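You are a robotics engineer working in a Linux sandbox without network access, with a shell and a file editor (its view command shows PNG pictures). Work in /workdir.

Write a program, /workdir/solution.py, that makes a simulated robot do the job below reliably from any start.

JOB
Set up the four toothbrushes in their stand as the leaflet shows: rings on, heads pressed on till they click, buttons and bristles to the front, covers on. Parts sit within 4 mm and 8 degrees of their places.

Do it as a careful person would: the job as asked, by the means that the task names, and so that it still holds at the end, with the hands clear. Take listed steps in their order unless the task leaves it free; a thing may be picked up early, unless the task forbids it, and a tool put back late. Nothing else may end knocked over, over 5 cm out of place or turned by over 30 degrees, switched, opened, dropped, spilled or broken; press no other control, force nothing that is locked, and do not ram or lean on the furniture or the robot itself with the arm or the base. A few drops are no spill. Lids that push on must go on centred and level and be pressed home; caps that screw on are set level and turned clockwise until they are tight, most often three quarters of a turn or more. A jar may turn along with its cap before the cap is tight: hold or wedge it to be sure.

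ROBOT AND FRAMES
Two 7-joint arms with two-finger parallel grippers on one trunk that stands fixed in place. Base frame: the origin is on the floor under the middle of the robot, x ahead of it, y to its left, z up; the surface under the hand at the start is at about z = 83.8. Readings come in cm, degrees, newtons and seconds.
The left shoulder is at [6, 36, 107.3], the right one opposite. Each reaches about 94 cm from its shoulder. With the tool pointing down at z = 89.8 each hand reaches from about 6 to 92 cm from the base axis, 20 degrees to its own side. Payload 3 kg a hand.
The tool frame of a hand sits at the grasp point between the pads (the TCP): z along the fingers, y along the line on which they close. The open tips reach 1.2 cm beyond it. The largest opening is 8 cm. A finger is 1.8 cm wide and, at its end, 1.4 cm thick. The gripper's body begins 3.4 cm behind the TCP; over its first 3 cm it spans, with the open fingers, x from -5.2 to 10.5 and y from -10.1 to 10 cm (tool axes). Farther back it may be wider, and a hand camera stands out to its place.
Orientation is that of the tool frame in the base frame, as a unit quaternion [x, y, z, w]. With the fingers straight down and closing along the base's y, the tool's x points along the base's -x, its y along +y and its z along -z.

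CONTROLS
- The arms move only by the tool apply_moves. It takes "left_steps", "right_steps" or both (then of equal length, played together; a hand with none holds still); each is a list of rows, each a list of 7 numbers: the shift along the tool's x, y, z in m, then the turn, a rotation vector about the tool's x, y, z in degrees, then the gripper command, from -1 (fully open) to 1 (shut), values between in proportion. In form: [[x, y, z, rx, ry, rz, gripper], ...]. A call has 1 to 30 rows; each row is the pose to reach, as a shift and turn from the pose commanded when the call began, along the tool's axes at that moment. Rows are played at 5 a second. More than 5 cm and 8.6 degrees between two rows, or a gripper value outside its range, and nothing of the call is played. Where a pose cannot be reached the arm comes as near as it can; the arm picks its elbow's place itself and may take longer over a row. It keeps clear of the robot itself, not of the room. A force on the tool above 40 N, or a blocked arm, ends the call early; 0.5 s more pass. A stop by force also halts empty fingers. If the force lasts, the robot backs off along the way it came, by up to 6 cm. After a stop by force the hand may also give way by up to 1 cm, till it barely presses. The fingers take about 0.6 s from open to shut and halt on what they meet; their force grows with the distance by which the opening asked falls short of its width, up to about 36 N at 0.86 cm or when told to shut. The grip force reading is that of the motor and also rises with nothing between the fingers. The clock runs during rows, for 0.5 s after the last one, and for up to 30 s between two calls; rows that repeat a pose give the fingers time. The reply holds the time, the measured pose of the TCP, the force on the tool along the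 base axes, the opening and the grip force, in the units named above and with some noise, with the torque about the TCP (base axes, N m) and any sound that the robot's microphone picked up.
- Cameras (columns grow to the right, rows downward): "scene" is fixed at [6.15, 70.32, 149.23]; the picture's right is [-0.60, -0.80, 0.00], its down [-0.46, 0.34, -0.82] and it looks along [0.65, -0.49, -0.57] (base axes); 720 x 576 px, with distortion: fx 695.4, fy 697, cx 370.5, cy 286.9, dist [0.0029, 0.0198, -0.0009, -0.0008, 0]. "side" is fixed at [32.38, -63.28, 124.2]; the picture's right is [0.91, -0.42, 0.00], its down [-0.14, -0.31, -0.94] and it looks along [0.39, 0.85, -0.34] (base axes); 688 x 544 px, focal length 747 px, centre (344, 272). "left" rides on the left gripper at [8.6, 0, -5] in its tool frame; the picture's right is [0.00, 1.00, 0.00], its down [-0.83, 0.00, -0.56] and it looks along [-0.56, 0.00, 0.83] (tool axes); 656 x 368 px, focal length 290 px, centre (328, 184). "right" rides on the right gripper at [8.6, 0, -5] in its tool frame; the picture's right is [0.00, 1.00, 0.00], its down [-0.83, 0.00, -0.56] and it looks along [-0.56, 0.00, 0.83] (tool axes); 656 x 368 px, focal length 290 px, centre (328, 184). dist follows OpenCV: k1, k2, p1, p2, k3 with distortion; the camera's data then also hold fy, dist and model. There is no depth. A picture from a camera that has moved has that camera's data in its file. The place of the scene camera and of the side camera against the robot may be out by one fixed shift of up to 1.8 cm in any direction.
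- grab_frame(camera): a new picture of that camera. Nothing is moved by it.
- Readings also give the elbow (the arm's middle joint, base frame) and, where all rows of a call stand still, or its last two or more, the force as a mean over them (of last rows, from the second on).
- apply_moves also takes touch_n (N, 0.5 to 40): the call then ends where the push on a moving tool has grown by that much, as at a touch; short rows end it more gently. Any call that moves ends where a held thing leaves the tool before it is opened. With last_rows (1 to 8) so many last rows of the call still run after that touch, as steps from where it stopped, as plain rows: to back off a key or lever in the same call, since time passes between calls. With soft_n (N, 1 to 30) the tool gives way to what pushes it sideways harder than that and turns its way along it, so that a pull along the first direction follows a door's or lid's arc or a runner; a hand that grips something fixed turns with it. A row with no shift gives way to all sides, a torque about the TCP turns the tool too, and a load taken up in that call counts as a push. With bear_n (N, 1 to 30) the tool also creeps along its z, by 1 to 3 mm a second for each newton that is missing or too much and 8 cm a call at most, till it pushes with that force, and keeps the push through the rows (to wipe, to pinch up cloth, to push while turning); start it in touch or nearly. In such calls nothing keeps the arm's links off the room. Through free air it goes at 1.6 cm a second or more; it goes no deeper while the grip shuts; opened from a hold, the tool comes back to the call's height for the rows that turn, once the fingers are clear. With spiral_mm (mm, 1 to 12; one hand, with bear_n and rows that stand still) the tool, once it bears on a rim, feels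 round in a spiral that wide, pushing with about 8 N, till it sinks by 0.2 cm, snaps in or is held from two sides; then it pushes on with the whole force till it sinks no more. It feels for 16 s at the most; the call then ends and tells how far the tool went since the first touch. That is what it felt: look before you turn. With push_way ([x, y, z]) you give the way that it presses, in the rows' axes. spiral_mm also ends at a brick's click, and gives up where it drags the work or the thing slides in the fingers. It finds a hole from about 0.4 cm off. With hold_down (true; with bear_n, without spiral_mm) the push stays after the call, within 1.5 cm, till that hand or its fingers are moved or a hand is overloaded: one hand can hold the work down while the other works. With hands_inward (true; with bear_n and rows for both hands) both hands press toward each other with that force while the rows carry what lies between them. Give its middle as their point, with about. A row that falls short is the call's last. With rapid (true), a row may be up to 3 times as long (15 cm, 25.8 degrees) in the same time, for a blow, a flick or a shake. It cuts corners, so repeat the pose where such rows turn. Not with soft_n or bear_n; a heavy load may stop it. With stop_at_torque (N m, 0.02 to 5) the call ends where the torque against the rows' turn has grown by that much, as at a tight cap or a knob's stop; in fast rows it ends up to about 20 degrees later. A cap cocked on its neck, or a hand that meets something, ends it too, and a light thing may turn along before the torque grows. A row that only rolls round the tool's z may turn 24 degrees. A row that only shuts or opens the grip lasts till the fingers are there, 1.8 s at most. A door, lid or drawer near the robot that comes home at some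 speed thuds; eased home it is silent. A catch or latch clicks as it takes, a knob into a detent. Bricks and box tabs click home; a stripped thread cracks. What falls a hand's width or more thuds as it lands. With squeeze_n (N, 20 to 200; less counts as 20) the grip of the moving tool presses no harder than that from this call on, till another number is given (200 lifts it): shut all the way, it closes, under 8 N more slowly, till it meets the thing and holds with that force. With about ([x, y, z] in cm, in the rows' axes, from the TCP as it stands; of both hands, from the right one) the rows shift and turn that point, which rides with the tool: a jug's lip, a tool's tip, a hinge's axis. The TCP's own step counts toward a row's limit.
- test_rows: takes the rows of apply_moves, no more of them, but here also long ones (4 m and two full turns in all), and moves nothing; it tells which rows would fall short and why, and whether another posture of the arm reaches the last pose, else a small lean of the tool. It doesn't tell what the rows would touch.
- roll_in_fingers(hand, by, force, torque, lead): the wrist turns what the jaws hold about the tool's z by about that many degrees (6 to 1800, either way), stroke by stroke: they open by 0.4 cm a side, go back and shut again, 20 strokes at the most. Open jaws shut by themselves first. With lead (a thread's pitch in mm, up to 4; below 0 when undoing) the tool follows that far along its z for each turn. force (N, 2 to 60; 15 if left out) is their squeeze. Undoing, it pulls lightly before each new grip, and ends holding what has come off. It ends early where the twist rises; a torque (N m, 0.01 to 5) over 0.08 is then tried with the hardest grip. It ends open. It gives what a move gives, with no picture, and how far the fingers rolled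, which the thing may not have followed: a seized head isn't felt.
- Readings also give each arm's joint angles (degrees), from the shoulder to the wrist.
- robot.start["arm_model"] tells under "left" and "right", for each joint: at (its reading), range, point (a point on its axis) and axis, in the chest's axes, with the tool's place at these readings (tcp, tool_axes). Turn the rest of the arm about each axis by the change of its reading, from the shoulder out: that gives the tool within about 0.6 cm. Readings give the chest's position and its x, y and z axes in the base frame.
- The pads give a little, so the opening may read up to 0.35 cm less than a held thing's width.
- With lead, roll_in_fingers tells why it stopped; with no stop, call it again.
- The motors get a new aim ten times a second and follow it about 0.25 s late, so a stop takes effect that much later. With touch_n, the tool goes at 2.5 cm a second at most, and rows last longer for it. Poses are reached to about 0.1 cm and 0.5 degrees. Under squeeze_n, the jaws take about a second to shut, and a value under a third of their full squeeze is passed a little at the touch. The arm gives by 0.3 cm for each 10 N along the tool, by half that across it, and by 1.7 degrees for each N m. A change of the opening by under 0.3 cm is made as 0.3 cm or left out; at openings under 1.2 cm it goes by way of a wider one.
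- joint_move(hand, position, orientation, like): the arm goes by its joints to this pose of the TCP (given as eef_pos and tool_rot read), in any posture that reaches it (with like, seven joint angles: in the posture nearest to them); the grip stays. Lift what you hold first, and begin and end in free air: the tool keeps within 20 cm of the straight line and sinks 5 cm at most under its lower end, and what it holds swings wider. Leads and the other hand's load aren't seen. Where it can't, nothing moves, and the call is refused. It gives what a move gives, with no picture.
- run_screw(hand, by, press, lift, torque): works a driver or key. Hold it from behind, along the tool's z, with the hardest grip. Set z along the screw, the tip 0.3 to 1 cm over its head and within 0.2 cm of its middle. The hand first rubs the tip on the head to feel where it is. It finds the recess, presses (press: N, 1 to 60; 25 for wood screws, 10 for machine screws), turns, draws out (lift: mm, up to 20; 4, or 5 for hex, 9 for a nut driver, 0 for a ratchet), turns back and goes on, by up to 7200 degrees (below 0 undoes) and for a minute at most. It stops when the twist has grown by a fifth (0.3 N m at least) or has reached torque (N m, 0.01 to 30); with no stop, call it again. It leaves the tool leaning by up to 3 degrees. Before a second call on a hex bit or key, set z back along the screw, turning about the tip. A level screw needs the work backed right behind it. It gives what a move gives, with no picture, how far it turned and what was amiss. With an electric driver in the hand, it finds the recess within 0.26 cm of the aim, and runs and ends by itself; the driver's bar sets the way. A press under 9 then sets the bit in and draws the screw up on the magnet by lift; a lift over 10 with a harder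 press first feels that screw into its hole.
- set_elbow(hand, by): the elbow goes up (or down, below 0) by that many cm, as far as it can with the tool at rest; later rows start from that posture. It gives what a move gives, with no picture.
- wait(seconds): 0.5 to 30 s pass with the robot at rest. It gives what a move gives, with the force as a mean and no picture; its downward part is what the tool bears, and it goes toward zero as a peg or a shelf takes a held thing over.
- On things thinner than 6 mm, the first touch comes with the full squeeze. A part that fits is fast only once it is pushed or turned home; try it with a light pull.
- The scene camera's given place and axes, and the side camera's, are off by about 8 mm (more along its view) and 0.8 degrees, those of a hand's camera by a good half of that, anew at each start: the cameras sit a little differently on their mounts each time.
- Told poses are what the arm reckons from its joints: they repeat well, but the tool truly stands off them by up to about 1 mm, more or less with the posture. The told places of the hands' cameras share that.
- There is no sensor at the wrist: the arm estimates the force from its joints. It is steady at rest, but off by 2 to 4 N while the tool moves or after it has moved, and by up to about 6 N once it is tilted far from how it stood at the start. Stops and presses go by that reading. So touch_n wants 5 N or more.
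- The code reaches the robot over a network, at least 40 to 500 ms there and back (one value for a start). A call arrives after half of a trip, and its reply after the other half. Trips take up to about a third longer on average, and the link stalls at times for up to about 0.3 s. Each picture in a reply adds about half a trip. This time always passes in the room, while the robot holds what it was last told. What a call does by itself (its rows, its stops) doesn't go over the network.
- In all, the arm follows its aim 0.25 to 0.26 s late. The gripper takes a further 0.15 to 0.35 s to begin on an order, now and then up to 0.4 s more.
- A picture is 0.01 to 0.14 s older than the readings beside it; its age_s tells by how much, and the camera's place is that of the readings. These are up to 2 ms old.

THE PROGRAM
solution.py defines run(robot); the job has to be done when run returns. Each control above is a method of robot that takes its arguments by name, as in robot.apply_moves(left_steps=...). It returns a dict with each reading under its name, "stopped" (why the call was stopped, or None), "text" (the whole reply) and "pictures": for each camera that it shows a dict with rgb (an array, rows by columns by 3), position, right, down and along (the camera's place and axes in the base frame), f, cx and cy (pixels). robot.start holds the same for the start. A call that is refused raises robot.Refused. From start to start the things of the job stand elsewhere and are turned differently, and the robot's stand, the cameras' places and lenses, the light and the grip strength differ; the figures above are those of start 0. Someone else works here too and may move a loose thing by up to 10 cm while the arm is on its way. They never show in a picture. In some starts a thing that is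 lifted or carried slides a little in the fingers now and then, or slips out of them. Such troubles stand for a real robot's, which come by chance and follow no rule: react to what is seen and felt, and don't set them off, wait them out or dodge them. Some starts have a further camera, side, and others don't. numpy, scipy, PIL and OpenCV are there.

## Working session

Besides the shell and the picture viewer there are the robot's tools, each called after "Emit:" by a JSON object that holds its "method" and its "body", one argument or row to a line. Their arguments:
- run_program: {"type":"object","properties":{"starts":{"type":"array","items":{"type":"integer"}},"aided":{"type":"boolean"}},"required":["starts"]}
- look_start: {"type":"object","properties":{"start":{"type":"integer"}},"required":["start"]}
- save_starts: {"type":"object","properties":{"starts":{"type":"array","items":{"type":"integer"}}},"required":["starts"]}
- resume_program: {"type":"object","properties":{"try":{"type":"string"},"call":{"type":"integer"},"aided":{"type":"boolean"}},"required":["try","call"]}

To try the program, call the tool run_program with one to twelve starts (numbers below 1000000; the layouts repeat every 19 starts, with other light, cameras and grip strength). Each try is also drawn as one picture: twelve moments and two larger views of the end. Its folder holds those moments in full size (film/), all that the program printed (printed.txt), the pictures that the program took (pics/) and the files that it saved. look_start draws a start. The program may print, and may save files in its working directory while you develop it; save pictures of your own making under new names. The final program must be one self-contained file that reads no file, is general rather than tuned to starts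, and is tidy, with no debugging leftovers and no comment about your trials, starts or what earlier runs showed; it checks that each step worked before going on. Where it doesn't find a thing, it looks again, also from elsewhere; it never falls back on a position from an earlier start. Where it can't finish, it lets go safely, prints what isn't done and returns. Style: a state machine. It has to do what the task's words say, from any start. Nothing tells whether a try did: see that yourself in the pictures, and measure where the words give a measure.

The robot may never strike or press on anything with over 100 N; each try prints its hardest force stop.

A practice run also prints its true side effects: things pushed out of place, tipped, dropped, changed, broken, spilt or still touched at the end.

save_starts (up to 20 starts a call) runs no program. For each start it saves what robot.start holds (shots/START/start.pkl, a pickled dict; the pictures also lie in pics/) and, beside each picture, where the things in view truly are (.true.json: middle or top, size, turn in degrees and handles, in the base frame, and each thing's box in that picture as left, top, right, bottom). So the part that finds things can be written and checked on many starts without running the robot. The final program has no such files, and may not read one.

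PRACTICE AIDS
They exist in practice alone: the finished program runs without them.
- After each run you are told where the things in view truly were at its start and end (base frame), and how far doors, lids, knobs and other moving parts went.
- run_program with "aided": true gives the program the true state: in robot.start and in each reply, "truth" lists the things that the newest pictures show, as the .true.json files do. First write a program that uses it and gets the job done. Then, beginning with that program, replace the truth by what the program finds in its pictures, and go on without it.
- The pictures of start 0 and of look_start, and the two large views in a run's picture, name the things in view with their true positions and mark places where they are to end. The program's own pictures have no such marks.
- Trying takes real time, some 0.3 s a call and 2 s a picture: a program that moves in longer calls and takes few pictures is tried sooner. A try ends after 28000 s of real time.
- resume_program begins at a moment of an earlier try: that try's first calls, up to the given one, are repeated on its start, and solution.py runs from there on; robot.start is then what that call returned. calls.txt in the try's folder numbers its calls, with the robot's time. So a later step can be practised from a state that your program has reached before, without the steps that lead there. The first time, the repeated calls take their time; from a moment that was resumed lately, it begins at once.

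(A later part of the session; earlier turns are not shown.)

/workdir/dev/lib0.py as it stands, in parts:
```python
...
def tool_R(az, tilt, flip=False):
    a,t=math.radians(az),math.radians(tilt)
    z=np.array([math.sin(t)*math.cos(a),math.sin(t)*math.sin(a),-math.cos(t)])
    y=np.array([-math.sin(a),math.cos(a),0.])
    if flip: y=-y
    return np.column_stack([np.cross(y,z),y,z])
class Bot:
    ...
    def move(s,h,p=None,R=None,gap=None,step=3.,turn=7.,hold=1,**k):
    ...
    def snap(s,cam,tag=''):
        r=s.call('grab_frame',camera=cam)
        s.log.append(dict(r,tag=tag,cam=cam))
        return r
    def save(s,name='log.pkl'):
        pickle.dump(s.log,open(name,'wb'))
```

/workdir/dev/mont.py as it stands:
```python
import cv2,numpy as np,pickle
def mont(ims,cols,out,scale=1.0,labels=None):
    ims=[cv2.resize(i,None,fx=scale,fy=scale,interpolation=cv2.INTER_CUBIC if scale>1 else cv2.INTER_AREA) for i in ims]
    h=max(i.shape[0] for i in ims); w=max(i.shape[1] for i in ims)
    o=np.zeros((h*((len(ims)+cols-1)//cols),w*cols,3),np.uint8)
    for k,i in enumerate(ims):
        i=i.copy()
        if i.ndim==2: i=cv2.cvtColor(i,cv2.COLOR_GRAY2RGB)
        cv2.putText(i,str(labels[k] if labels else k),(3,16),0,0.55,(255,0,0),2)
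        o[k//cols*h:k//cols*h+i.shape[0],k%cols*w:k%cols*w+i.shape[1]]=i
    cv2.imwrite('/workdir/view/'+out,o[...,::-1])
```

View /workdir/view/a.png

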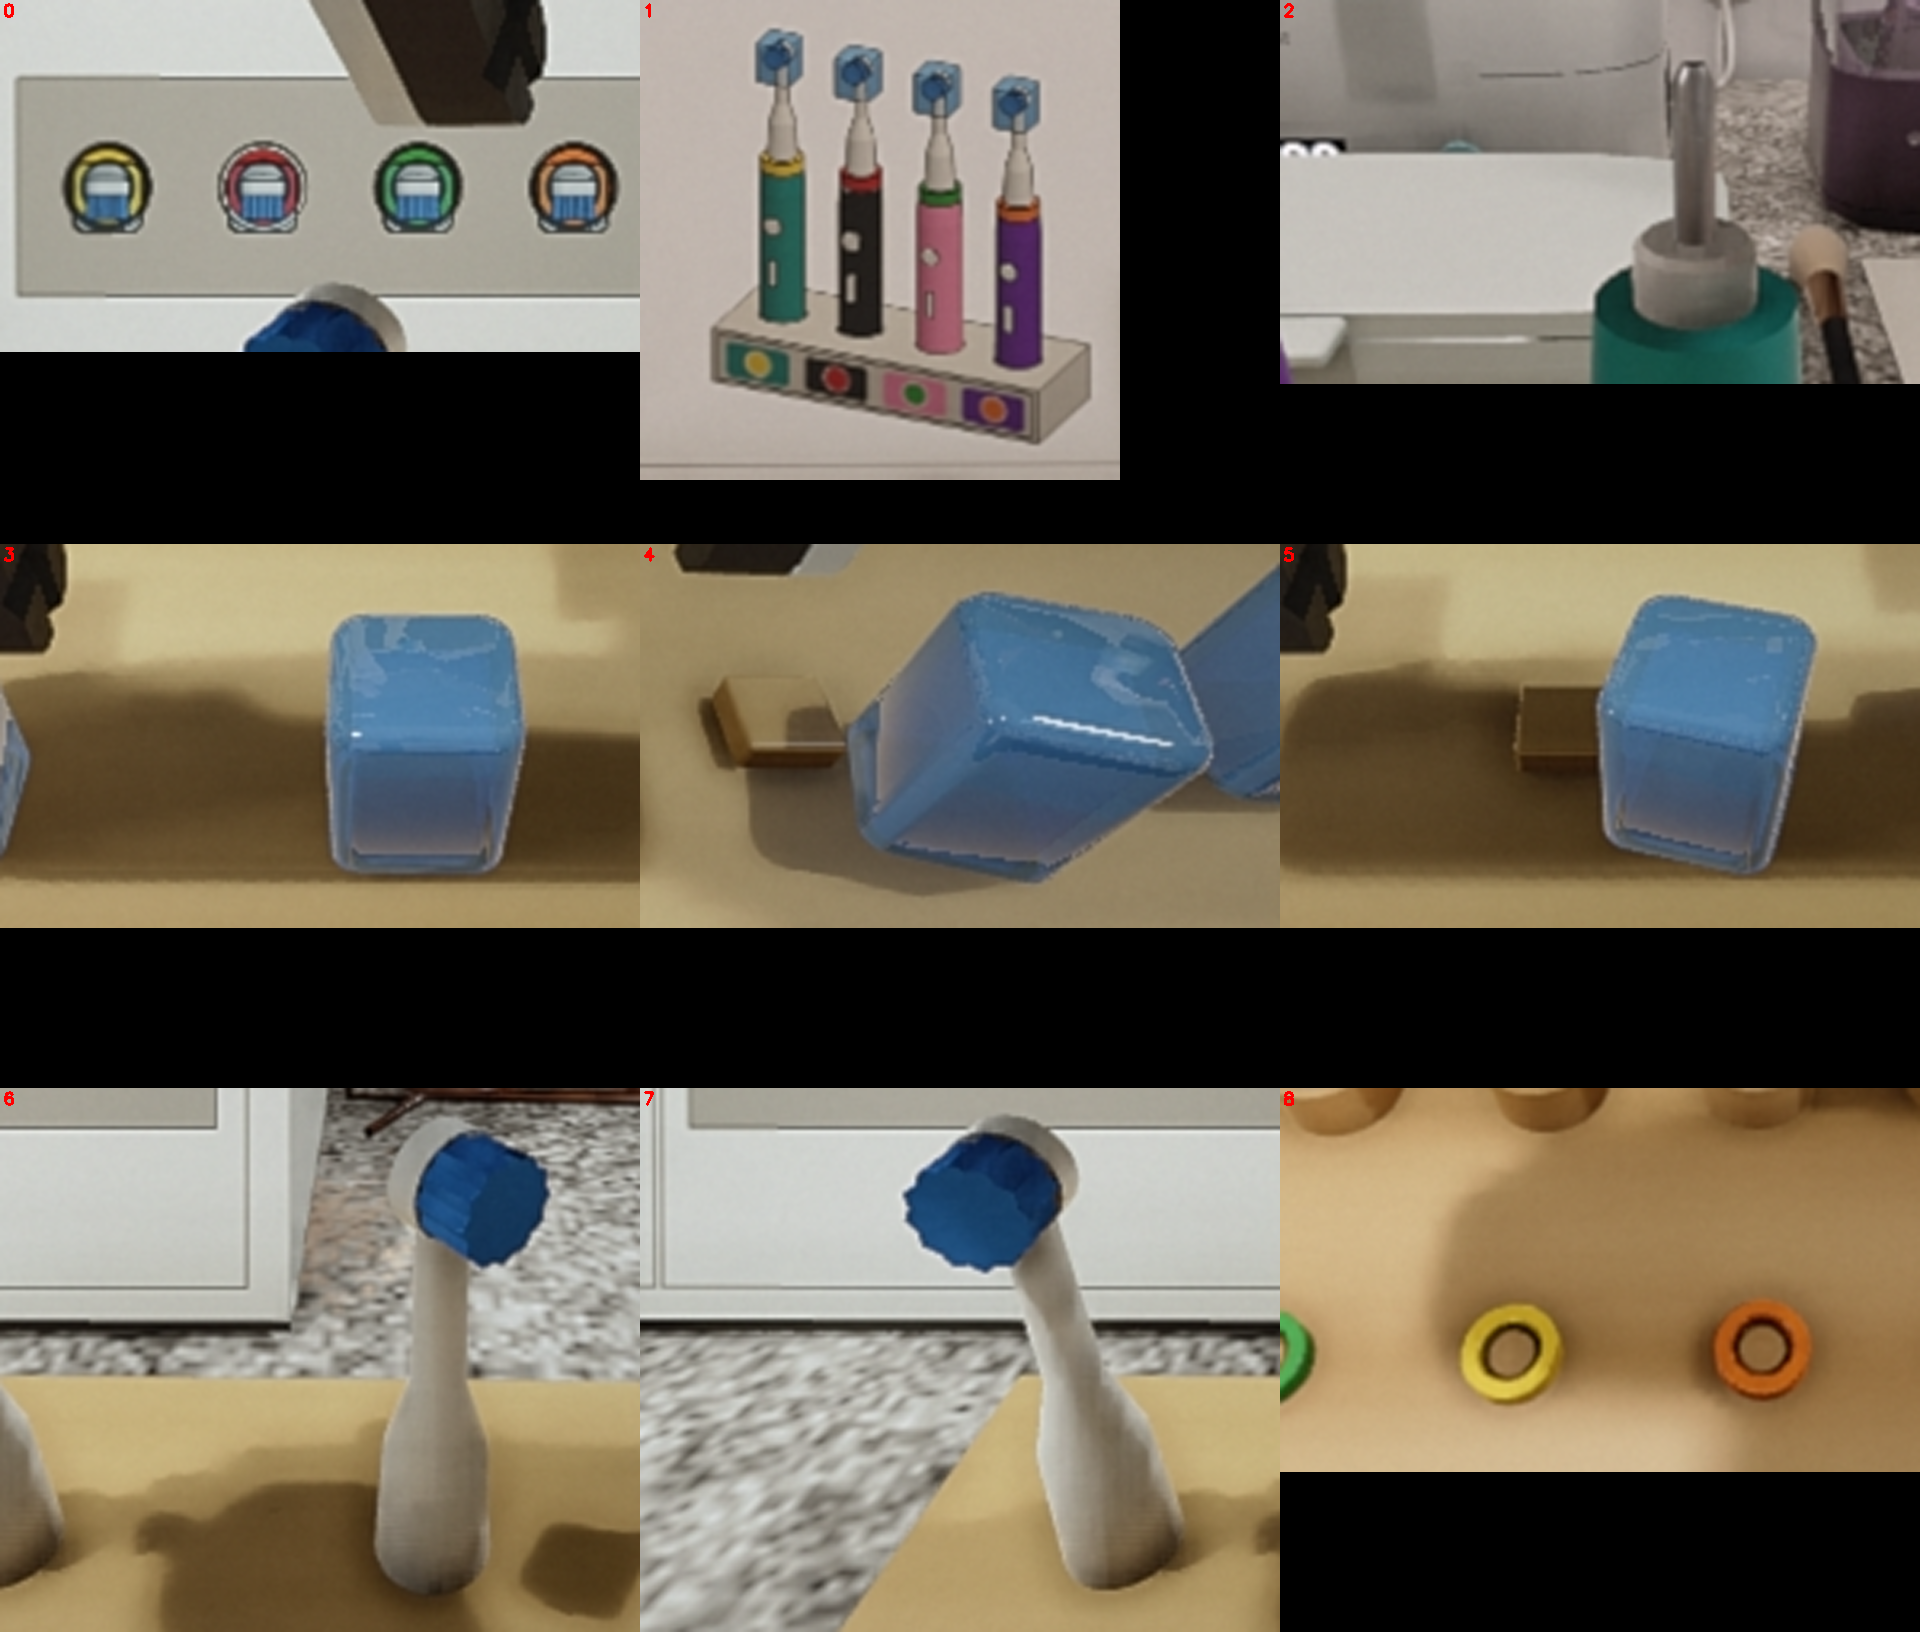

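```bash
cd /workdir
cat > dev/cal0.py <<'E'
import numpy as np, cv2, pickle
from scipy.spatial.transform import Rotation as Rot
from scipy.optimize import least_squares
class View:
    def __init__(s,pic,corr=np.zeros(6)):
        s.rgb=pic['rgb']; s.f=pic['f']; s.c=np.array([pic['cx'],pic['cy']])
        s.R0=Rot.from_matrix(np.column_stack([pic['right'],pic['down'],pic['along']])).as_matrix(); s.p0=np.array(pic['position'])
        s.set(corr)
    def set(s,c):
        s.p=s.p0+s.R0@c[:3]; s.R=s.R0@Rot.from_rotvec(c[3:6]).as_matrix()
    def proj(s,P):
        q=(np.asarray(P)-s.p)@s.R
        return q[...,:2]/q[...,2:]*s.f+s.c-0.5
    def ray(s,uv):
        uv=np.asarray(uv,float)
        d=np.concatenate([(uv+0.5-s.c)/s.f,np.ones(uv.shape[:-1]+(1,))],-1)
        return d@s.R.T
    def plane(s,uv,z):
        d=s.ray(uv); return s.p+d*((z-s.p[2])/d[...,2])[...,None]
def rect(v,z,x0,y0,nx,ny,res):
    X,Y=np.meshgrid(x0+res*np.arange(nx),y0+res*np.arange(ny),indexing='ij')
    P=np.stack([X,Y,np.full_like(X,z)],-1); q=(P-v.p)@v.R
    uv=v.proj(P).astype(np.float32); uv[q[...,2]<1]=-100
    g=cv2.cvtColor(v.rgb,cv2.COLOR_RGB2GRAY).astype(np.float32)
    im=cv2.remap(g,uv[...,0],uv[...,1],cv2.INTER_CUBIC)
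    ok=(uv[...,0]>3)&(uv[...,0]<652)&(uv[...,1]>3)&(uv[...,1]<364)&(q[...,2]<45)
    im=cv2.GaussianBlur(im,(0,0),1.)-cv2.GaussianBlur(im,(0,0),5)
    return im,ok
def matches(vs,z,rad):
    x0,y0,res=55,-45,0.08; nx,ny=500,1500
    Rs=[rect(v,z,x0,y0,nx,ny,res) for v in vs]; h=14; out=[]
    oks=[cv2.erode(o.astype(np.uint8),np.ones((2*h+1,2*h+1))) for _,o in Rs]
    for i in range(len(vs)):
      for j in range(i+1,len(vs)):
        both=oks[i]&oks[j]
        for a in range(h+rad,nx-h-rad,22):
          for b in range(h+rad,ny-h-rad,22):
            if not both[a,b]: continue
            t=Rs[i][0][a-h:a+h+1,b-h:b+h+1]
            if np.median(np.abs(t))<2: continue
            m=cv2.matchTemplate(Rs[j][0][a-h-rad:a+h+rad+1,b-h-rad:b+h+rad+1],t,cv2.TM_CCOEFF_NORMED)
            k=np.unravel_index(m.argmax(),m.shape)
            if m[k]<0.75 or min(k)==0 or max(k)==2*rad: continue
            ca=m[k[0]-1,k[1]]-2*m[k]+m[k[0]+1,k[1]]; cb=m[k[0],k[1]-1]-2*m[k]+m[k[0],k[1]+1]
            if max(ca,cb)>-0.04: continue
            da=k[0]-rad+0.5*(m[k[0]-1,k[1]]-m[k[0]+1,k[1]])/ca; db=k[1]-rad+0.5*(m[k[0],k[1]-1]-m[k[0],k[1]+1])/cb
            out.append((i,j,*vs[i].proj([x0+a*res,y0+b*res,z]),*vs[j].proj([x0+(a+da)*res,y0+(b+db)*res,z])))
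    return np.array(out)
def calib(pics,verbose=True):
    vs=[View(p) for p in pics]; x=np.array([0,0,0,0,0,0,83.8])
    for rad in (20,6,3):
        for v in vs: v.set(x)
        M=matches(vs,x[6],rad)
        def f(x,prior=True):
            for v in vs: v.set(x)
            A=np.zeros((len(M),3));B=A.copy()
            for k,v in enumerate(vs):
                m=M[:,0]==k; A[m]=v.plane(M[m,2:4],x[6]); m=M[:,1]==k; B[m]=v.plane(M[m,4:6],x[6])
            r=(A-B)[:,:2]
            return np.r_[r.ravel(),x[:3]*0.02,x[3:6]] if prior else r
        r=least_squares(f,x,loss='cauchy',f_scale=0.03); x=r.x; e=f(x,False)
        if verbose: print(len(M),np.round(x[:3],3),np.round(np.degrees(x[3:6]),3),round(x[6],3),'med',np.median(np.linalg.norm(e,axis=1)).round(4))
    if verbose:
      for i in range(len(vs)):
        for j in range(len(vs)):
            m=(M[:,0]==i)&(M[:,1]==j)
            if m.sum()>8: print('  ',i,j,m.sum(),np.median(e[m],0).round(3),np.median(np.abs(e[m]-np.median(e[m],0)),0).round(3))
    return x
if __name__=='__main__':
    L=pickle.load(open('/workdir/runs/002_start0/log.pkl','rb'))
    for c in('left','right'):
        calib([l['pictures'][c] for l in L if l['cam']==c])
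E
time python3 dev/cal0.py
```

```text
1685 [-0.144  0.095  0.049] [-0.065  0.062  0.135] 83.903 med 0.0369
1397 [-0.134  0.087  0.054] [-0.073  0.063  0.129] 83.899 med 0.0225
1260 [-0.138  0.09   0.052] [-0.072  0.063  0.132] 83.9 med 0.0207
   0 1 163 [-0.011 -0.008] [0.006 0.01 ]
   0 2 64 [ 0.005 -0.004] [0.005 0.005]
   0 3 20 [-0.004 -0.012] [0.006 0.006]
   0 4 28 [-0.006  0.011] [0.004 0.005]
   0 5 217 [0.004 0.012] [0.007 0.009]
   0 6 51 [-0.001 -0.004] [0.004 0.006]
   0 7 21 [ 0.056 -0.005] [0.019 0.01 ]
   1 2 79 [0.02  0.003] [0.006 0.009]
   1 3 27 [ 0.022 -0.004] [0.01  0.009]
   1 4 46 [0.014 0.014] [0.007 0.008]
   1 5 190 [0.015 0.01 ] [0.008 0.015]
   1 6 25 [0.013 0.001] [0.006 0.006]
   1 7 17 [ 0.059 -0.004] [0.009 0.01 ]
   2 3 32 [-0.003 -0.003] [0.007 0.009]
   2 4 39 [-0.005  0.013] [0.007 0.005]
   2 5 63 [0.005 0.008] [0.005 0.007]
   2 6 9 [-0.01   0.001] [0.006 0.012]
   2 7 11 [-0.006  0.009] [0.009 0.009]
   3 4 41 [-0.006  0.019] [0.005 0.007]
   3 5 30 [0.007 0.018] [0.007 0.005]
   4 5 42 [ 0.009 -0.006] [0.004 0.007]
   5 6 24 [0.    0.004] [0.004 0.007]
327 [ 7.304  0.535 -0.028] [-0.057  0.367 -0.088] 83.853 med 0.0271
305 [ 5.477  0.538 -0.026] [-0.049  0.361 -0.088] 83.853 med 0.0245
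298 [ 5.61   0.535 -0.032] [-0.053  0.356 -0.097] 83.855 med 0.0258
   0 1 41 [ 0.022 -0.009] [0.005 0.005]
   0 2 83 [-0.002  0.009] [0.004 0.008]
   0 3 66 [-0.005 -0.012] [0.018 0.005]
   0 4 28 [ 0.021 -0.019] [0.02  0.009]
   1 2 20 [-0.022  0.016] [0.003 0.002]
   2 3 45 [ 0.008 -0.028] [0.01  0.009]
real	0m6.792s
user	0m6.838s
sys	0m0.465s
```

```bash
cd /workdir; cat >> dev/lib0.py <<'E'
def _snap(s,cam,tag=''):
    r=s.r.grab_frame(camera=cam)
    e=dict(s.last); e.update(r); e.update(tag=tag,cam=cam); s.log.append(e); return e
Bot.snap=_snap
def show(r,*names):
    for t in r.get('truth',[]):
        if any(n in t['name'] for n in names): print('    ',t['name'],t['centre'],t['yaw'],t['tilt'],t['size'],t['foot_top_z'])
E
cat > solution.py <<'E'
import sys, os
sys.path.insert(0,'/workdir/dev')
from lib0 import *
def run(robot):
    b=Bot(robot)
    for h,y in(('left',28),('right',-16)):
        for p,az,t in(([70,y,106],0,0),([68,y+9,105],-50,0),([68,y-9,105],50,0),([70,y,106],0,-25),([70,y,106],0,25)):
            b.move(h,p,tool_R(az,t),hold=2); b.snap(h,'cal')
        b.move(h,[62,y,108],tool_R(0,0))
        for g in (8,5,2.5,0):
            b.move(h,gap=g,hold=5); b.snap(h,'fing')
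        b.move(h,[55,y*1.5,110],gap=8)
    b.move('right',[50,-12,110],tool_R(70,56))
    b.move('left',[56,4,103],tool_R(-20,0),gap=4,hold=4); b.snap('right','look')
    b.move('left',[55,2,103],tool_R(70,0),hold=4); b.snap('right','look')
    b.move('left',[54,-1,103],tool_R(70,0),hold=4); b.snap('right','look')
    b.move('left',[54,-1,103],tool_R(25,0),hold=4); b.snap('right','look')
    b.move('left',[56,6,103],tool_R(-65,0),hold=4); b.snap('right','look')
    b.move('left',[56,30,110],tool_R(0,0),gap=8)
    b.move('right',[60,-10,105],tool_R(0,0))
    b.save()
E
```

```text
(no output)
```

Emit:
{"method": "run_program", "body": {
  "starts": [0]
}}

```text
start 0: the program ran to its end; ended at 82 s after 53 calls; force stops 0; side effects: none; picture: runs/003_start0/film.png
truly, at the start (base frame, cm): toothbrush stand middle [68.2, 21.4, 85.6], turned -124.0 degrees; teal toothbrush handle middle [74.4, 46.4, 92.0], turned -89.0 degrees; yellow marker ring middle [65.3, 52.8, 85.0], turned -89.0 degrees; blue brush cover middle [66.3, 1.3, 85.8], turned -91.0 degrees; black toothbrush handle middle [74.1, 59.6, 92.0], turned -89.0 degrees; red marker ring middle [65.5, 39.6, 85.0], turned -89.0 degrees; blue brush cover middle [66.2, -5.3, 85.8], turned -91.0 degrees; pink toothbrush handle middle [74.5, 39.8, 92.0], turned -89.0 degrees; green marker ring middle [65.1, 59.4, 85.0], turned -89.0 degrees; blue brush cover middle [65.0, -13.8, 85.8], turned 74.0 degrees; purple toothbrush handle middle [74.2, 53.0, 92.0], turned -89.0 degrees; orange marker ring middle [65.4, 46.2, 85.0], turned -89.0 degrees; blue brush cover middle [66.1, -18.5, 85.8], turned -91.0 degrees; white brush head middle [75.2, 1.2, 88.2], turned -91.0 degrees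; white brush head middle [75.2, -5.5, 88.2], turned -51.0 degrees; white brush head middle [75.1, -12.0, 88.2], turned -121.0 degrees
truly, at the end (base frame, cm): toothbrush stand middle [68.2, 21.4, 85.6], turned -124.0 degrees; teal toothbrush handle middle [74.4, 46.4, 92.0], turned -89.0 degrees; yellow marker ring middle [65.3, 52.8, 85.0], turned -89.0 degrees; blue brush cover middle [66.3, 1.3, 85.8], turned -91.0 degrees; black toothbrush handle middle [74.1, 59.6, 92.0], turned -89.0 degrees; red marker ring middle [65.5, 39.6, 85.0], turned -89.0 degrees; blue brush cover middle [66.2, -5.3, 85.8], turned -91.0 degrees; pink toothbrush handle middle [74.5, 39.8, 92.0], turned -89.0 degrees; green marker ring middle [65.1, 59.4, 85.0], turned -89.0 degrees; blue brush cover middle [65.0, -13.8, 85.8], turned 74.0 degrees; purple toothbrush handle middle [74.2, 53.0, 92.0], turned -89.0 degrees; orange marker ring middle [65.4, 46.2, 85.0], turned -89.0 degrees; blue brush cover middle [66.1, -18.5, 85.8], turned -91.0 degrees; white brush head middle [75.2, 1.2, 88.2], turned -91.0 degrees; white brush head middle [75.2, -5.5, 88.2], turned -51.0 degrees; white brush head middle [75.1, -12.0, 88.2], turned -121.0 degrees
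0.   -0.01  0.01] 0.0 F [-1.2, 0.7, -0.3] gap 7.99 0.1 stop None q [10.6, 22.3, 8.0, 89.9, -3.3, 68.0, 19.3]
move right t=32.7 err [0.01 0.05 0.03] 0.13 F [-0.6, -0.5, -0.6] gap 7.99 0.0 stop None q [22.3, 25.4, 3.5, 86.4, -1.8, 68.4, 76.2]
move right t=36.9 err [-0.01 -0.01 -0.05] 0.41 F [0.1, -0.1, 0.7] gap 7.99 0.1 stop None q [0.5, 15.3, 10.4, 101.9, -2.7, 63.1, -38.1]
move right t=39.7 err [-0.06 -0.06 -0.04] 0.37 F [0.6, -1.9, 0.8] gap 7.99 0.0 stop None q [12.0, 46.0, 6.3, 49.1, 2.4, 109.1, 17.6]
move right t=42.5 err [ 0.    0.09 -0.05] 0.47 F [0.5, -1.5, -1.1] gap 7.99 0.1 stop None q [16.2, 11.7, 2.0, 113.2, -15.4, 31.8, 29.7]
move right t=44.3 err [ 0.06 -0.07  0.1 ] 0.34 F [1.1, -1.1, 1.2] gap 7.99 0.0 stop None q [14.5, 7.7, 5.3, 107.2, -0.8, 65.1, 19.8]
move right t=46.1 err [ 0.03 -0.01 -0.03] 0.0 F [1.0, -0.7, 1.0] gap 7.99 0.1 stop None q [14.5, 7.8, 5.3, 107.2, -0.8, 65.1, 19.8]
move right t=48.5 err [0.   0.01 0.  ] 0.0 F [0.9, -1.0, 1.0] gap 5.0 0.1 stop None q [14.5, 7.8, 5.3, 107.2, -0.8, 65.1, 19.8]
move right t=51.0 err [0. 0. 0.] 0.0 F [1.1, -0.8, 1.0] gap 2.48 0.1 stop None q [14.5, 7.8, 5.3, 107.2, -0.8, 65.1, 19.8]
move right t=53.4 err [-0.01  0.    0.  ] 0.0 F [0.9, -0.8, 1.0] gap 0.0 28.4 stop None q [14.5, 7.8, 5.3, 107.2, -0.8, 65.1, 19.8]
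move right t=55.2 err [-0.06 -0.05 -0.01] 0.38 F [-1.0, -0.8, -0.1] gap 7.99 0.1 stop None q [11.2, -8.5, 2.3, 124.0, 0.5, 64.9, 12.9]
move right t=58.6 err [0.05 0.09 0.05] 0.25 F [0.8, -2.6, -1.6] gap 7.99 0.0 stop None q [52.7, -22.5, -27.8, 146.6, 69.9, 29.1, -103.5]
move left t=62.7 err [ 0.17  0.03 -0.09] 0.73 F [-0.1, -0.7, 0.1] gap 4.0 0.1 stop None q [16.7, 10.9, 16.7, 111.2, -3.8, 58.8, 15.6]
move left t=66.8 err [-0.02  0.01 -0.04] 0.51 F [-0.4, -0.6, 0.6] gap 4.0 0.1 stop None q [24.6, 10.5, 10.6, 111.6, -2.2, 57.8, 105.9]
move left t=68.8 err [0.05 0.   0.04] 0.39 F [-0.6, -0.1, 0.3] gap 4.0 0.2 stop None q [26.6, 12.5, 11.7, 108.7, -2.8, 59.4, 109.7]
move left t=71.8 err [-0.02 -0.01 -0.05] 0.12 F [-0.1, -0.4, -0.1] gap 4.0 0.1 stop None q [23.1, 12.4, 15.5, 109.2, -3.9, 58.7, 65.3]
move left t=76.0 err [-0.01 -0.01  0.06] 0.4 F [-0.5, -0.4, 0.4] gap 4.0 0.2 stop None q [11.9, 8.6, 19.8, 114.5, -3.4, 57.2, -31.5]
move left t=79.0 err [ 0.08 -0.02  0.09] 0.47 F [-0.8, -0.2, -0.2] gap 7.99 0.1 stop None q [-0.9, -8.6, 7.5, 123.8, 0.9, 65.0, 5.9]
move right t=82.4 err [-0.01 -0.01 -0.03] 0.28 F [0.1, -1.0, 0.1] gap 7.99 0.0 stop None q [28.8, 9.8, -3.3, 109.2, 0.5, 61.0, 25.6]
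```

```bash
cd /workdir; python3 - <<'E'
import sys; sys.path.insert(0,'dev')
from mont import *
from cal0 import *
L=pickle.load(open('runs/003_start0/log.pkl','rb'))
for c in('left','right'):
    x=calib([l['pictures'][c] for l in L if l['cam']==c and l['tag']=='cal'],False); print(c,x[:3].round(3),np.degrees(x[3:6]).round(3),x[6])
ims=[l['pictures'][l['cam']]['rgb'][::-1,::-1] for l in L if l['tag']=='look']
ims+=[l['pictures'][l['cam']]['rgb'] for l in L if l['tag']=='fing' and l['cam']=='left']
mont(ims,3,'a.png')
E
```

```text
left [-0.097  0.133  0.073] [-0.072  0.055  0.128] 83.93357122933162
right [ 0.726  0.518 -0.093] [-0.042  0.226 -0.147] 83.81401189028189
```

View /workdir/view/a.png

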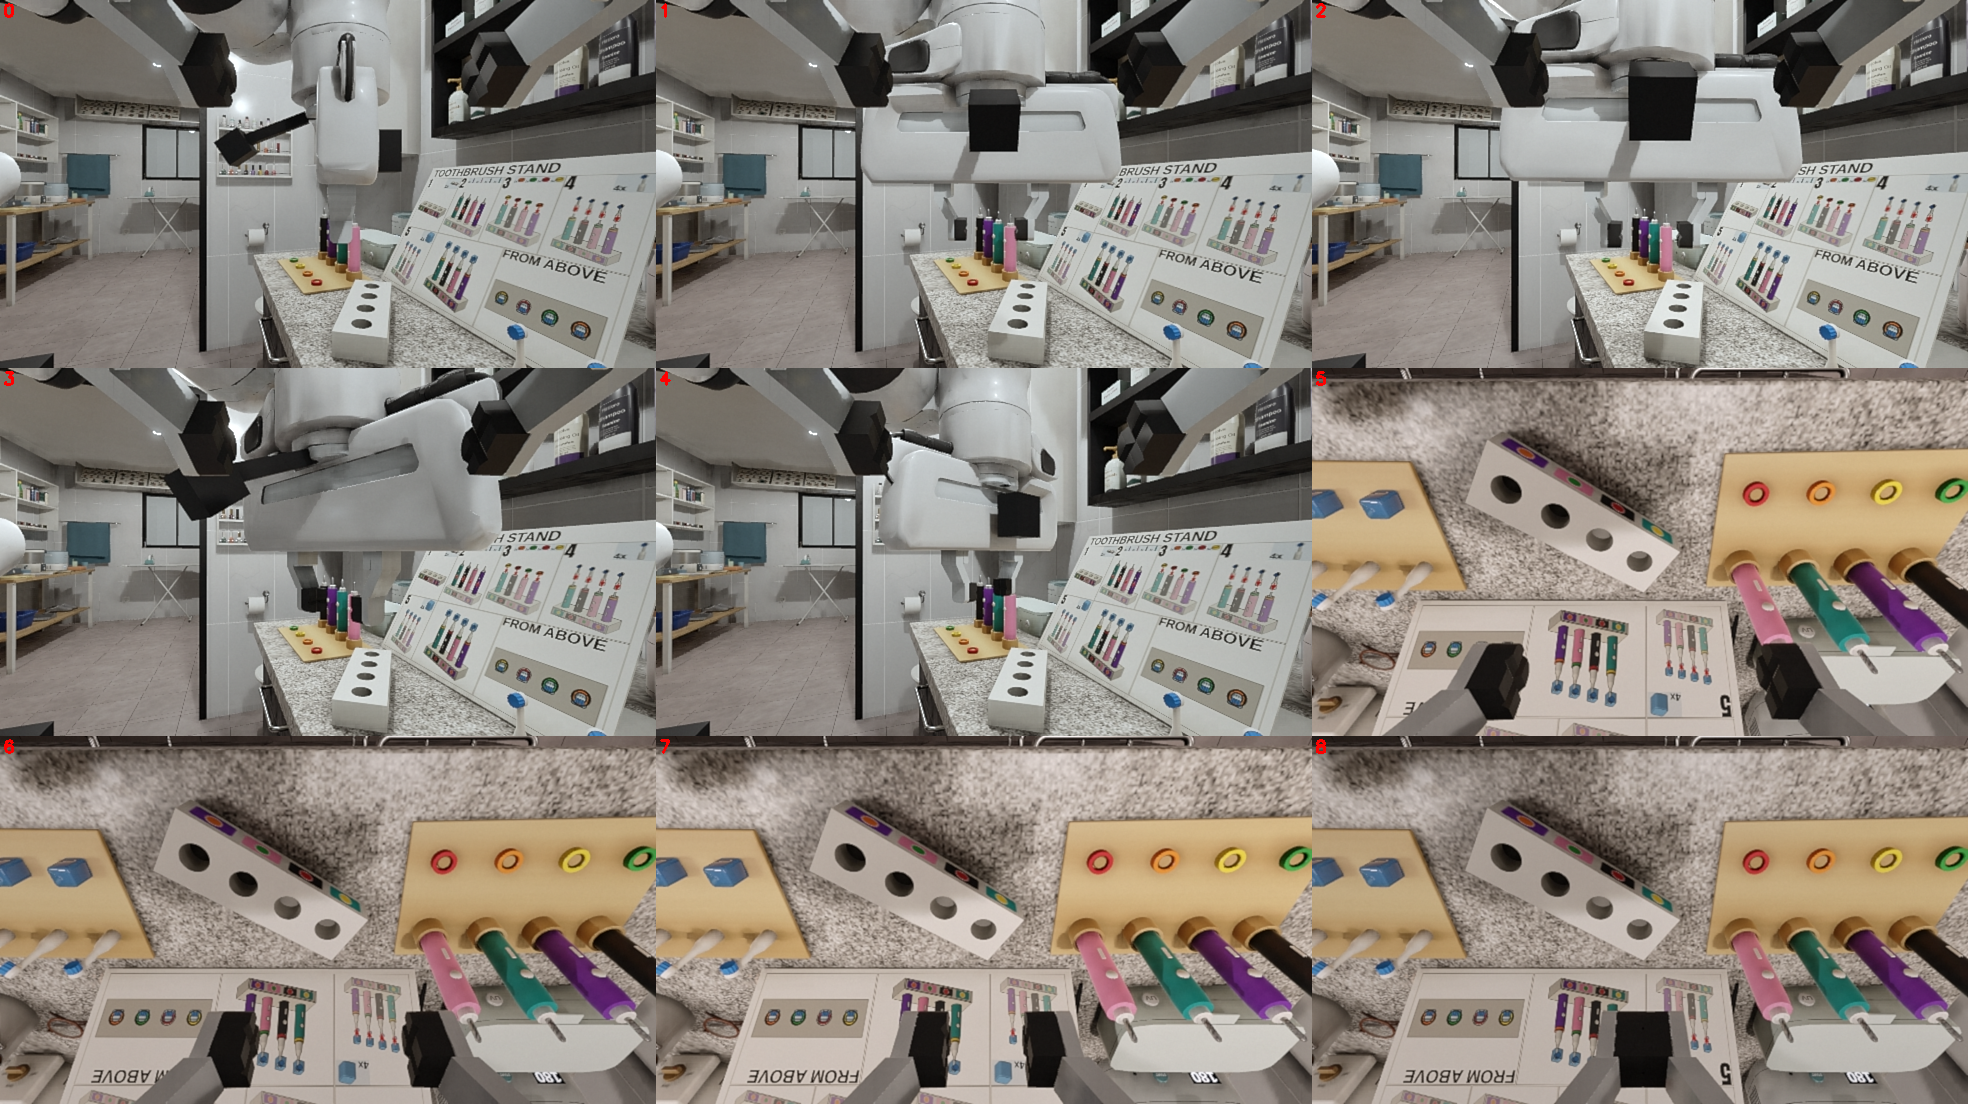

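```bash
cd /workdir; python3 - <<'E'
import sys; sys.path.insert(0,'dev')
from mont import *
L=pickle.load(open('runs/003_start0/log.pkl','rb'))
lk=[l['pictures'][l['cam']]['rgb'][::-1,::-1] for l in L if l['tag']=='look']
fg=[l['pictures'][l['cam']]['rgb'] for l in L if l['tag']=='fing']
g=lambda i:(255*(i/255.)**0.55).astype(np.uint8)
mont([g(lk[2][165:265,280:400]),g(lk[0][160:260,280:400]),g(lk[3][170:270,275:395]),g(fg[4][268:368,110:230]),g(fg[4][268:368,390:510]),g(fg[7][268:368,250:370])],3,'a.png',5)
E
```

```text
(no output)
```

View /workdir/view/a.png

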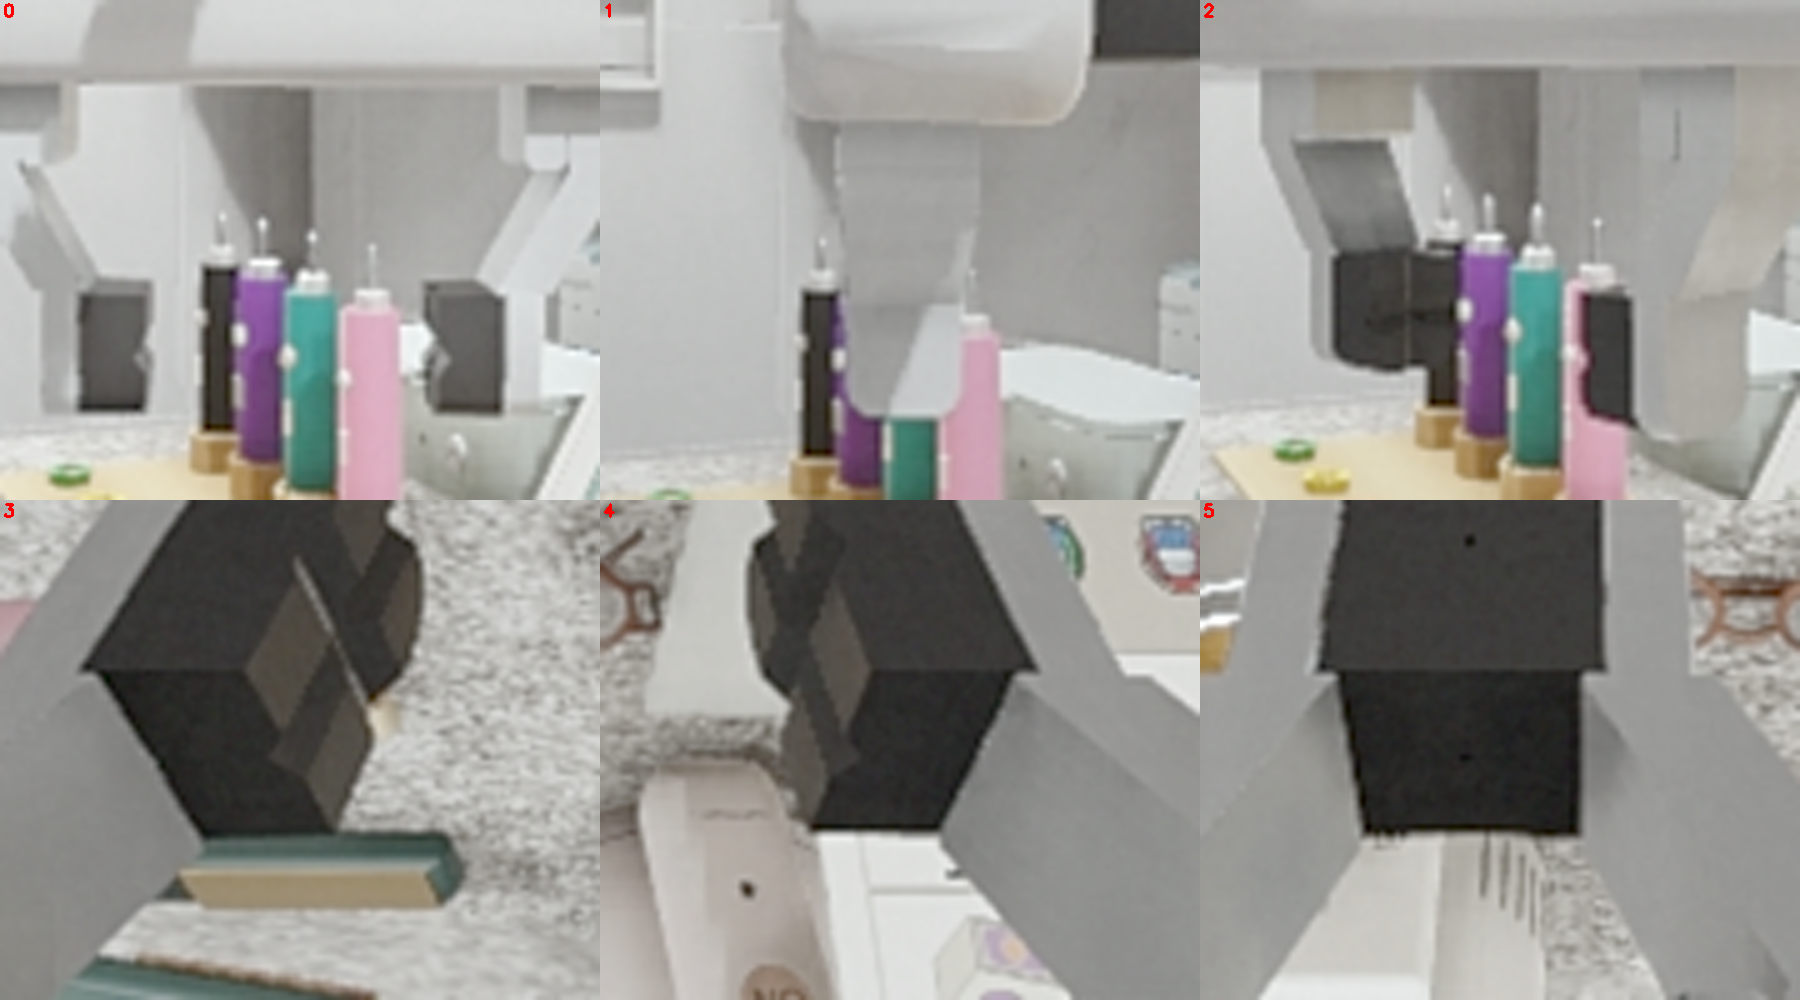

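```bash
cd /workdir
python3 - <<'E'
import sys; sys.path.insert(0,'dev')
from mont import *
from cal0 import *
L=pickle.load(open('runs/002_start0/log.pkl','rb'))[1:]
CL=np.r_[-0.138,0.09,0.052,np.radians([-0.072,0.063,0.132])]; CR=np.r_[0.726,0.53,-0.05,np.radians([-0.045,0.3,-0.12])]
V=[View(l['pictures'][l['cam']],CL if l['cam']=='left' else CR) for l in L]
def vert(v,c,z0,z1,w=2,res=0.02,off=0):
    d=np.array([c[0],c[1],0])-v.p; d[2]=0; d/=np.linalg.norm(d); s=np.array([d[1],-d[0],0])
    S,Z=np.meshgrid(np.arange(-w,w,res),np.arange(z1,z0,-res))
    P=np.array([c[0],c[1],0])-off*d+S[...,None]*s+Z[...,None]*np.array([0,0,1])
    uv=v.proj(P).astype(np.float32); im=cv2.remap(v.rgb,uv[...,0],uv[...,1],cv2.INTER_CUBIC)
    for z in np.arange(np.ceil(z0-84.7),z1-84.7):
        y=int((z1-84.7-z)/res); cv2.line(im,(0,y),(25,y),(255,0,0),1); cv2.putText(im,str(int(z)),(0,y-2),0,0.4,(255,0,0))
    for x in np.arange(-w,w,0.5): cv2.line(im,(int((x+w)/res),0),(int((x+w)/res),12),(255,0,0),1)
    return im
mont([vert(V[3],[74.4,46.4],83,101),vert(V[3],[74.4,46.4],83,101,off=1.3),vert(V[2],[74.4,46.4],83,101),vert(V[10],[75.2,-5.5],83,93),vert(V[10],[75.2,1.2],83,93),vert(V[10],[75.1,-12],83,93),vert(V[7],[75.0,-18.6],83,93)],7,'a.png',1)
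E
```

```text
(no output)
```

View /workdir/view/a.png

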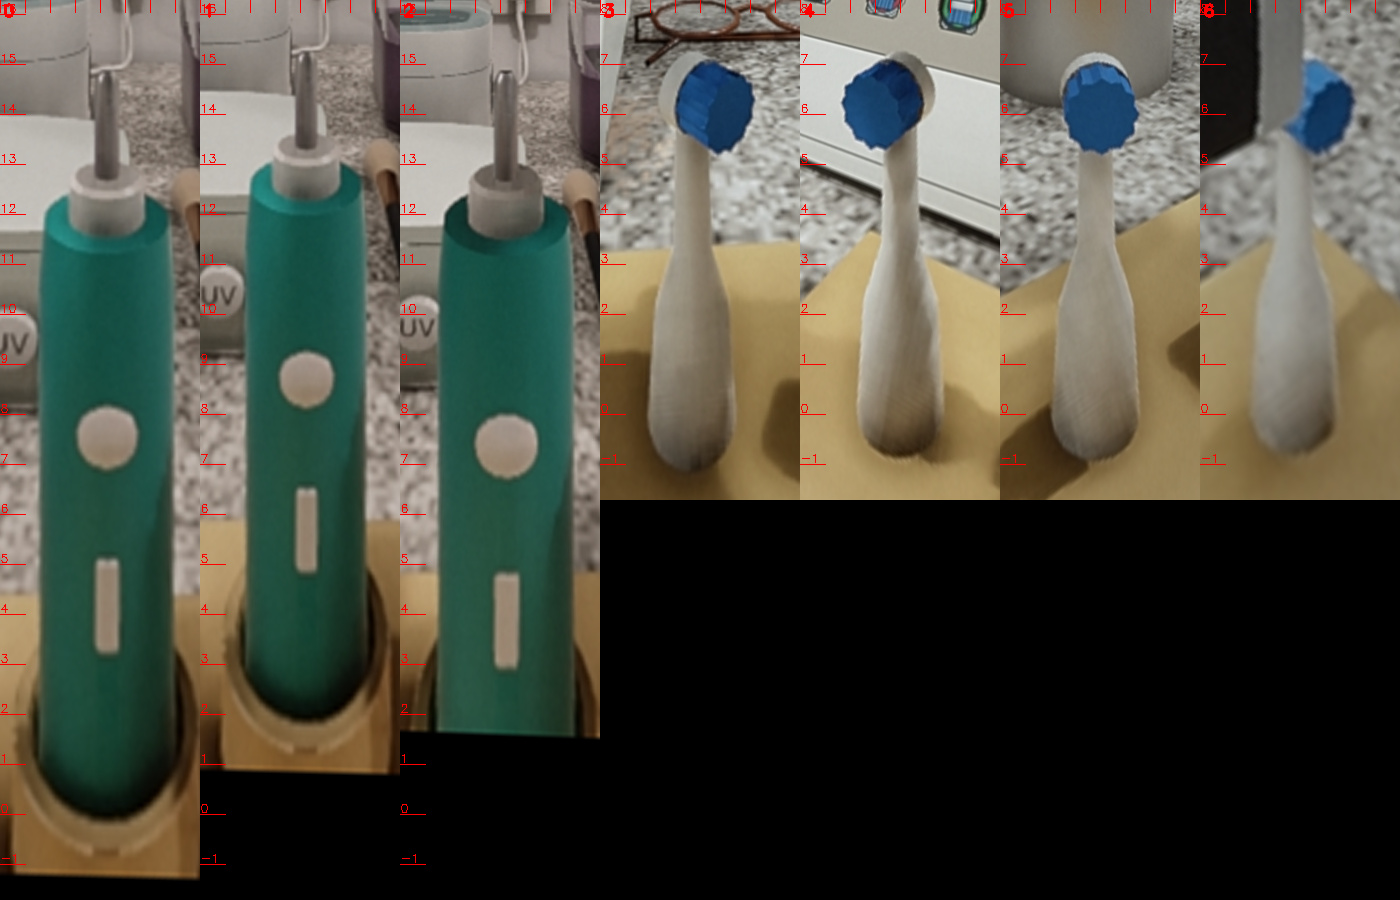

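```bash
cd /workdir; python3 - <<'E'
import sys; sys.path.insert(0,'dev')
from mont import *
from cal0 import *
L=pickle.load(open('runs/002_start0/log.pkl','rb'))[1:]
CL=np.r_[-0.138,0.09,0.052,np.radians([-0.072,0.063,0.132])]; CR=np.r_[0.726,0.53,-0.05,np.radians([-0.045,0.3,-0.12])]
V=[View(l['pictures'][l['cam']],CL if l['cam']=='left' else CR) for l in L]
def top(v,c,z,yaw,w,h,res=0.02):
    a=np.radians(yaw); e=np.array([np.cos(a),np.sin(a),0]); n=np.array([np.sin(a),-np.cos(a),0])
    S,T=np.meshgrid(np.arange(-w,w,res),np.arange(-h,h,res))
    P=np.array([c[0],c[1],z])+S[...,None]*e+T[...,None]*n
    uv=v.proj(P).astype(np.float32); im=cv2.remap(v.rgb,uv[...,0],uv[...,1],cv2.INTER_CUBIC)
    for x in np.arange(-w,w,1): cv2.line(im,(int((x+w)/res),0),(int((x+w)/res),12),(255,0,0),1)
    for x in np.arange(-h,h,1): cv2.line(im,(0,int((x+h)/res)),(12,int((x+h)/res)),(255,0,0),1)
    return im
a=top(V[5],[68.2,21.4],87.5,-124,12,4)
b=np.hstack([top(V[4],[65.4,46.2],85.5,-89,2,2),top(V[4],[65.3,52.8],85.5,-89,2,2),top(V[8],[66.2,-5.3],87.15,-91,2,2),top(V[8],[66.2,-5.3],84.65,-91,2,2),top(V[11],[66.15,-11.9],84.95,-91,2,2),top(V[11],[65,-13.8],87.15,74,2,2)])
cv2.imwrite('view/a.png',np.vstack([a,b])[...,::-1])
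E
```

```text
(no output)
```

View /workdir/view/a.png

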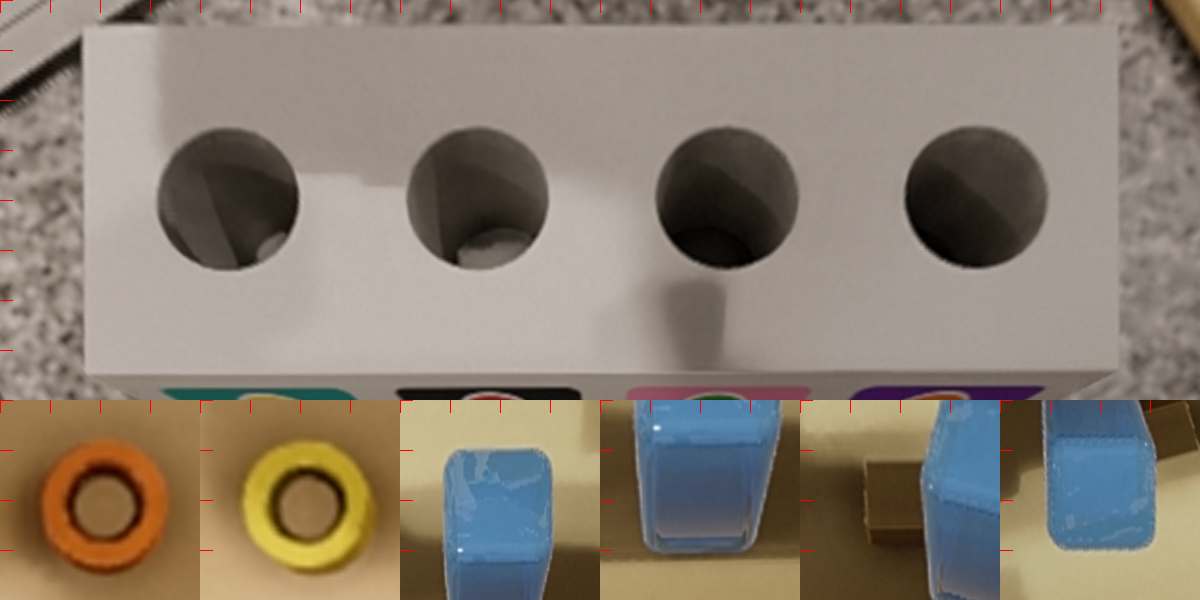

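Emit:
{"method": "save_starts", "body": {
  "starts": [19,20,21,22,23,24,25,26,27,28,29,30,31,32,33,34,35,36,37]
}}

```text
shots/19: start.pkl, pics/000_scene.true.json, pics/000_right.true.json, pics/000_left.true.json, pics/000_side.true.json
shots/20: start.pkl, pics/000_scene.true.json, pics/000_right.true.json, pics/000_left.true.json, pics/000_side.true.json
shots/21: start.pkl, pics/000_scene.true.json, pics/000_right.true.json, pics/000_left.true.json, pics/000_side.true.json
shots/22: start.pkl, pics/000_scene.true.json, pics/000_right.true.json, pics/000_left.true.json, pics/000_side.true.json
shots/23: start.pkl, pics/000_scene.true.json, pics/000_right.true.json, pics/000_left.true.json, pics/000_side.true.json
shots/24: start.pkl, pics/000_scene.true.json, pics/000_right.true.json, pics/000_left.true.json, pics/000_side.true.json
shots/25: start.pkl, pics/000_scene.true.json, pics/000_right.true.json, pics/000_left.true.json, pics/000_side.true.json
shots/26: start.pkl, pics/000_scene.true.json, pics/000_right.true.json, pics/000_left.true.json, pics/000_side.true.json
shots/27: start.pkl, pics/000_scene.true.json, pics/000_right.true.json, pics/000_left.true.json, pics/000_side.true.json
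shots/28: start.pkl, pics/000_scene.true.json, pics/000_right.true.json, pics/000_left.true.json, pics/000_side.true.json
shots/29: start.pkl, pics/000_scene.true.json, pics/000_right.true.json, pics/000_left.true.json, pics/000_side.true.json
shots/30: start.pkl, pics/000_scene.true.json, pics/000_right.true.json, pics/000_left.true.json, pics/000_side.true.json
shots/31: start.pkl, pics/000_scene.true.json, pics/000_right.true.json, pics/000_left.true.json, pics/000_side.true.json
shots/32: start.pkl, pics/000_scene.true.json, pics/000_right.true.json, pics/000_left.true.json, pics/000_side.true.json
shots/33: start.pkl, pics/000_scene.true.json, pics/000_right.true.json, pics/000_left.true.json, pics/000_side.true.json
shots/34: start.pkl, pics/000_scene.true.json, pics/000_right.true.json, pics/000_left.true.json, pics/000_side.true.json
shots/35: start.pkl, pics/000_scene.true.json, pics/000_right.true.json, pics/000_left.true.json, pics/000_side.true.json
shots/36: start.pkl, pics/000_scene.true.json, pics/000_right.true.json, pics/000_left.true.json, pics/000_side.true.json
shots/37: start.pkl, pics/000_scene.true.json, pics/000_right.true.json, pics/000_left.true.json, pics/000_side.true.json
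```

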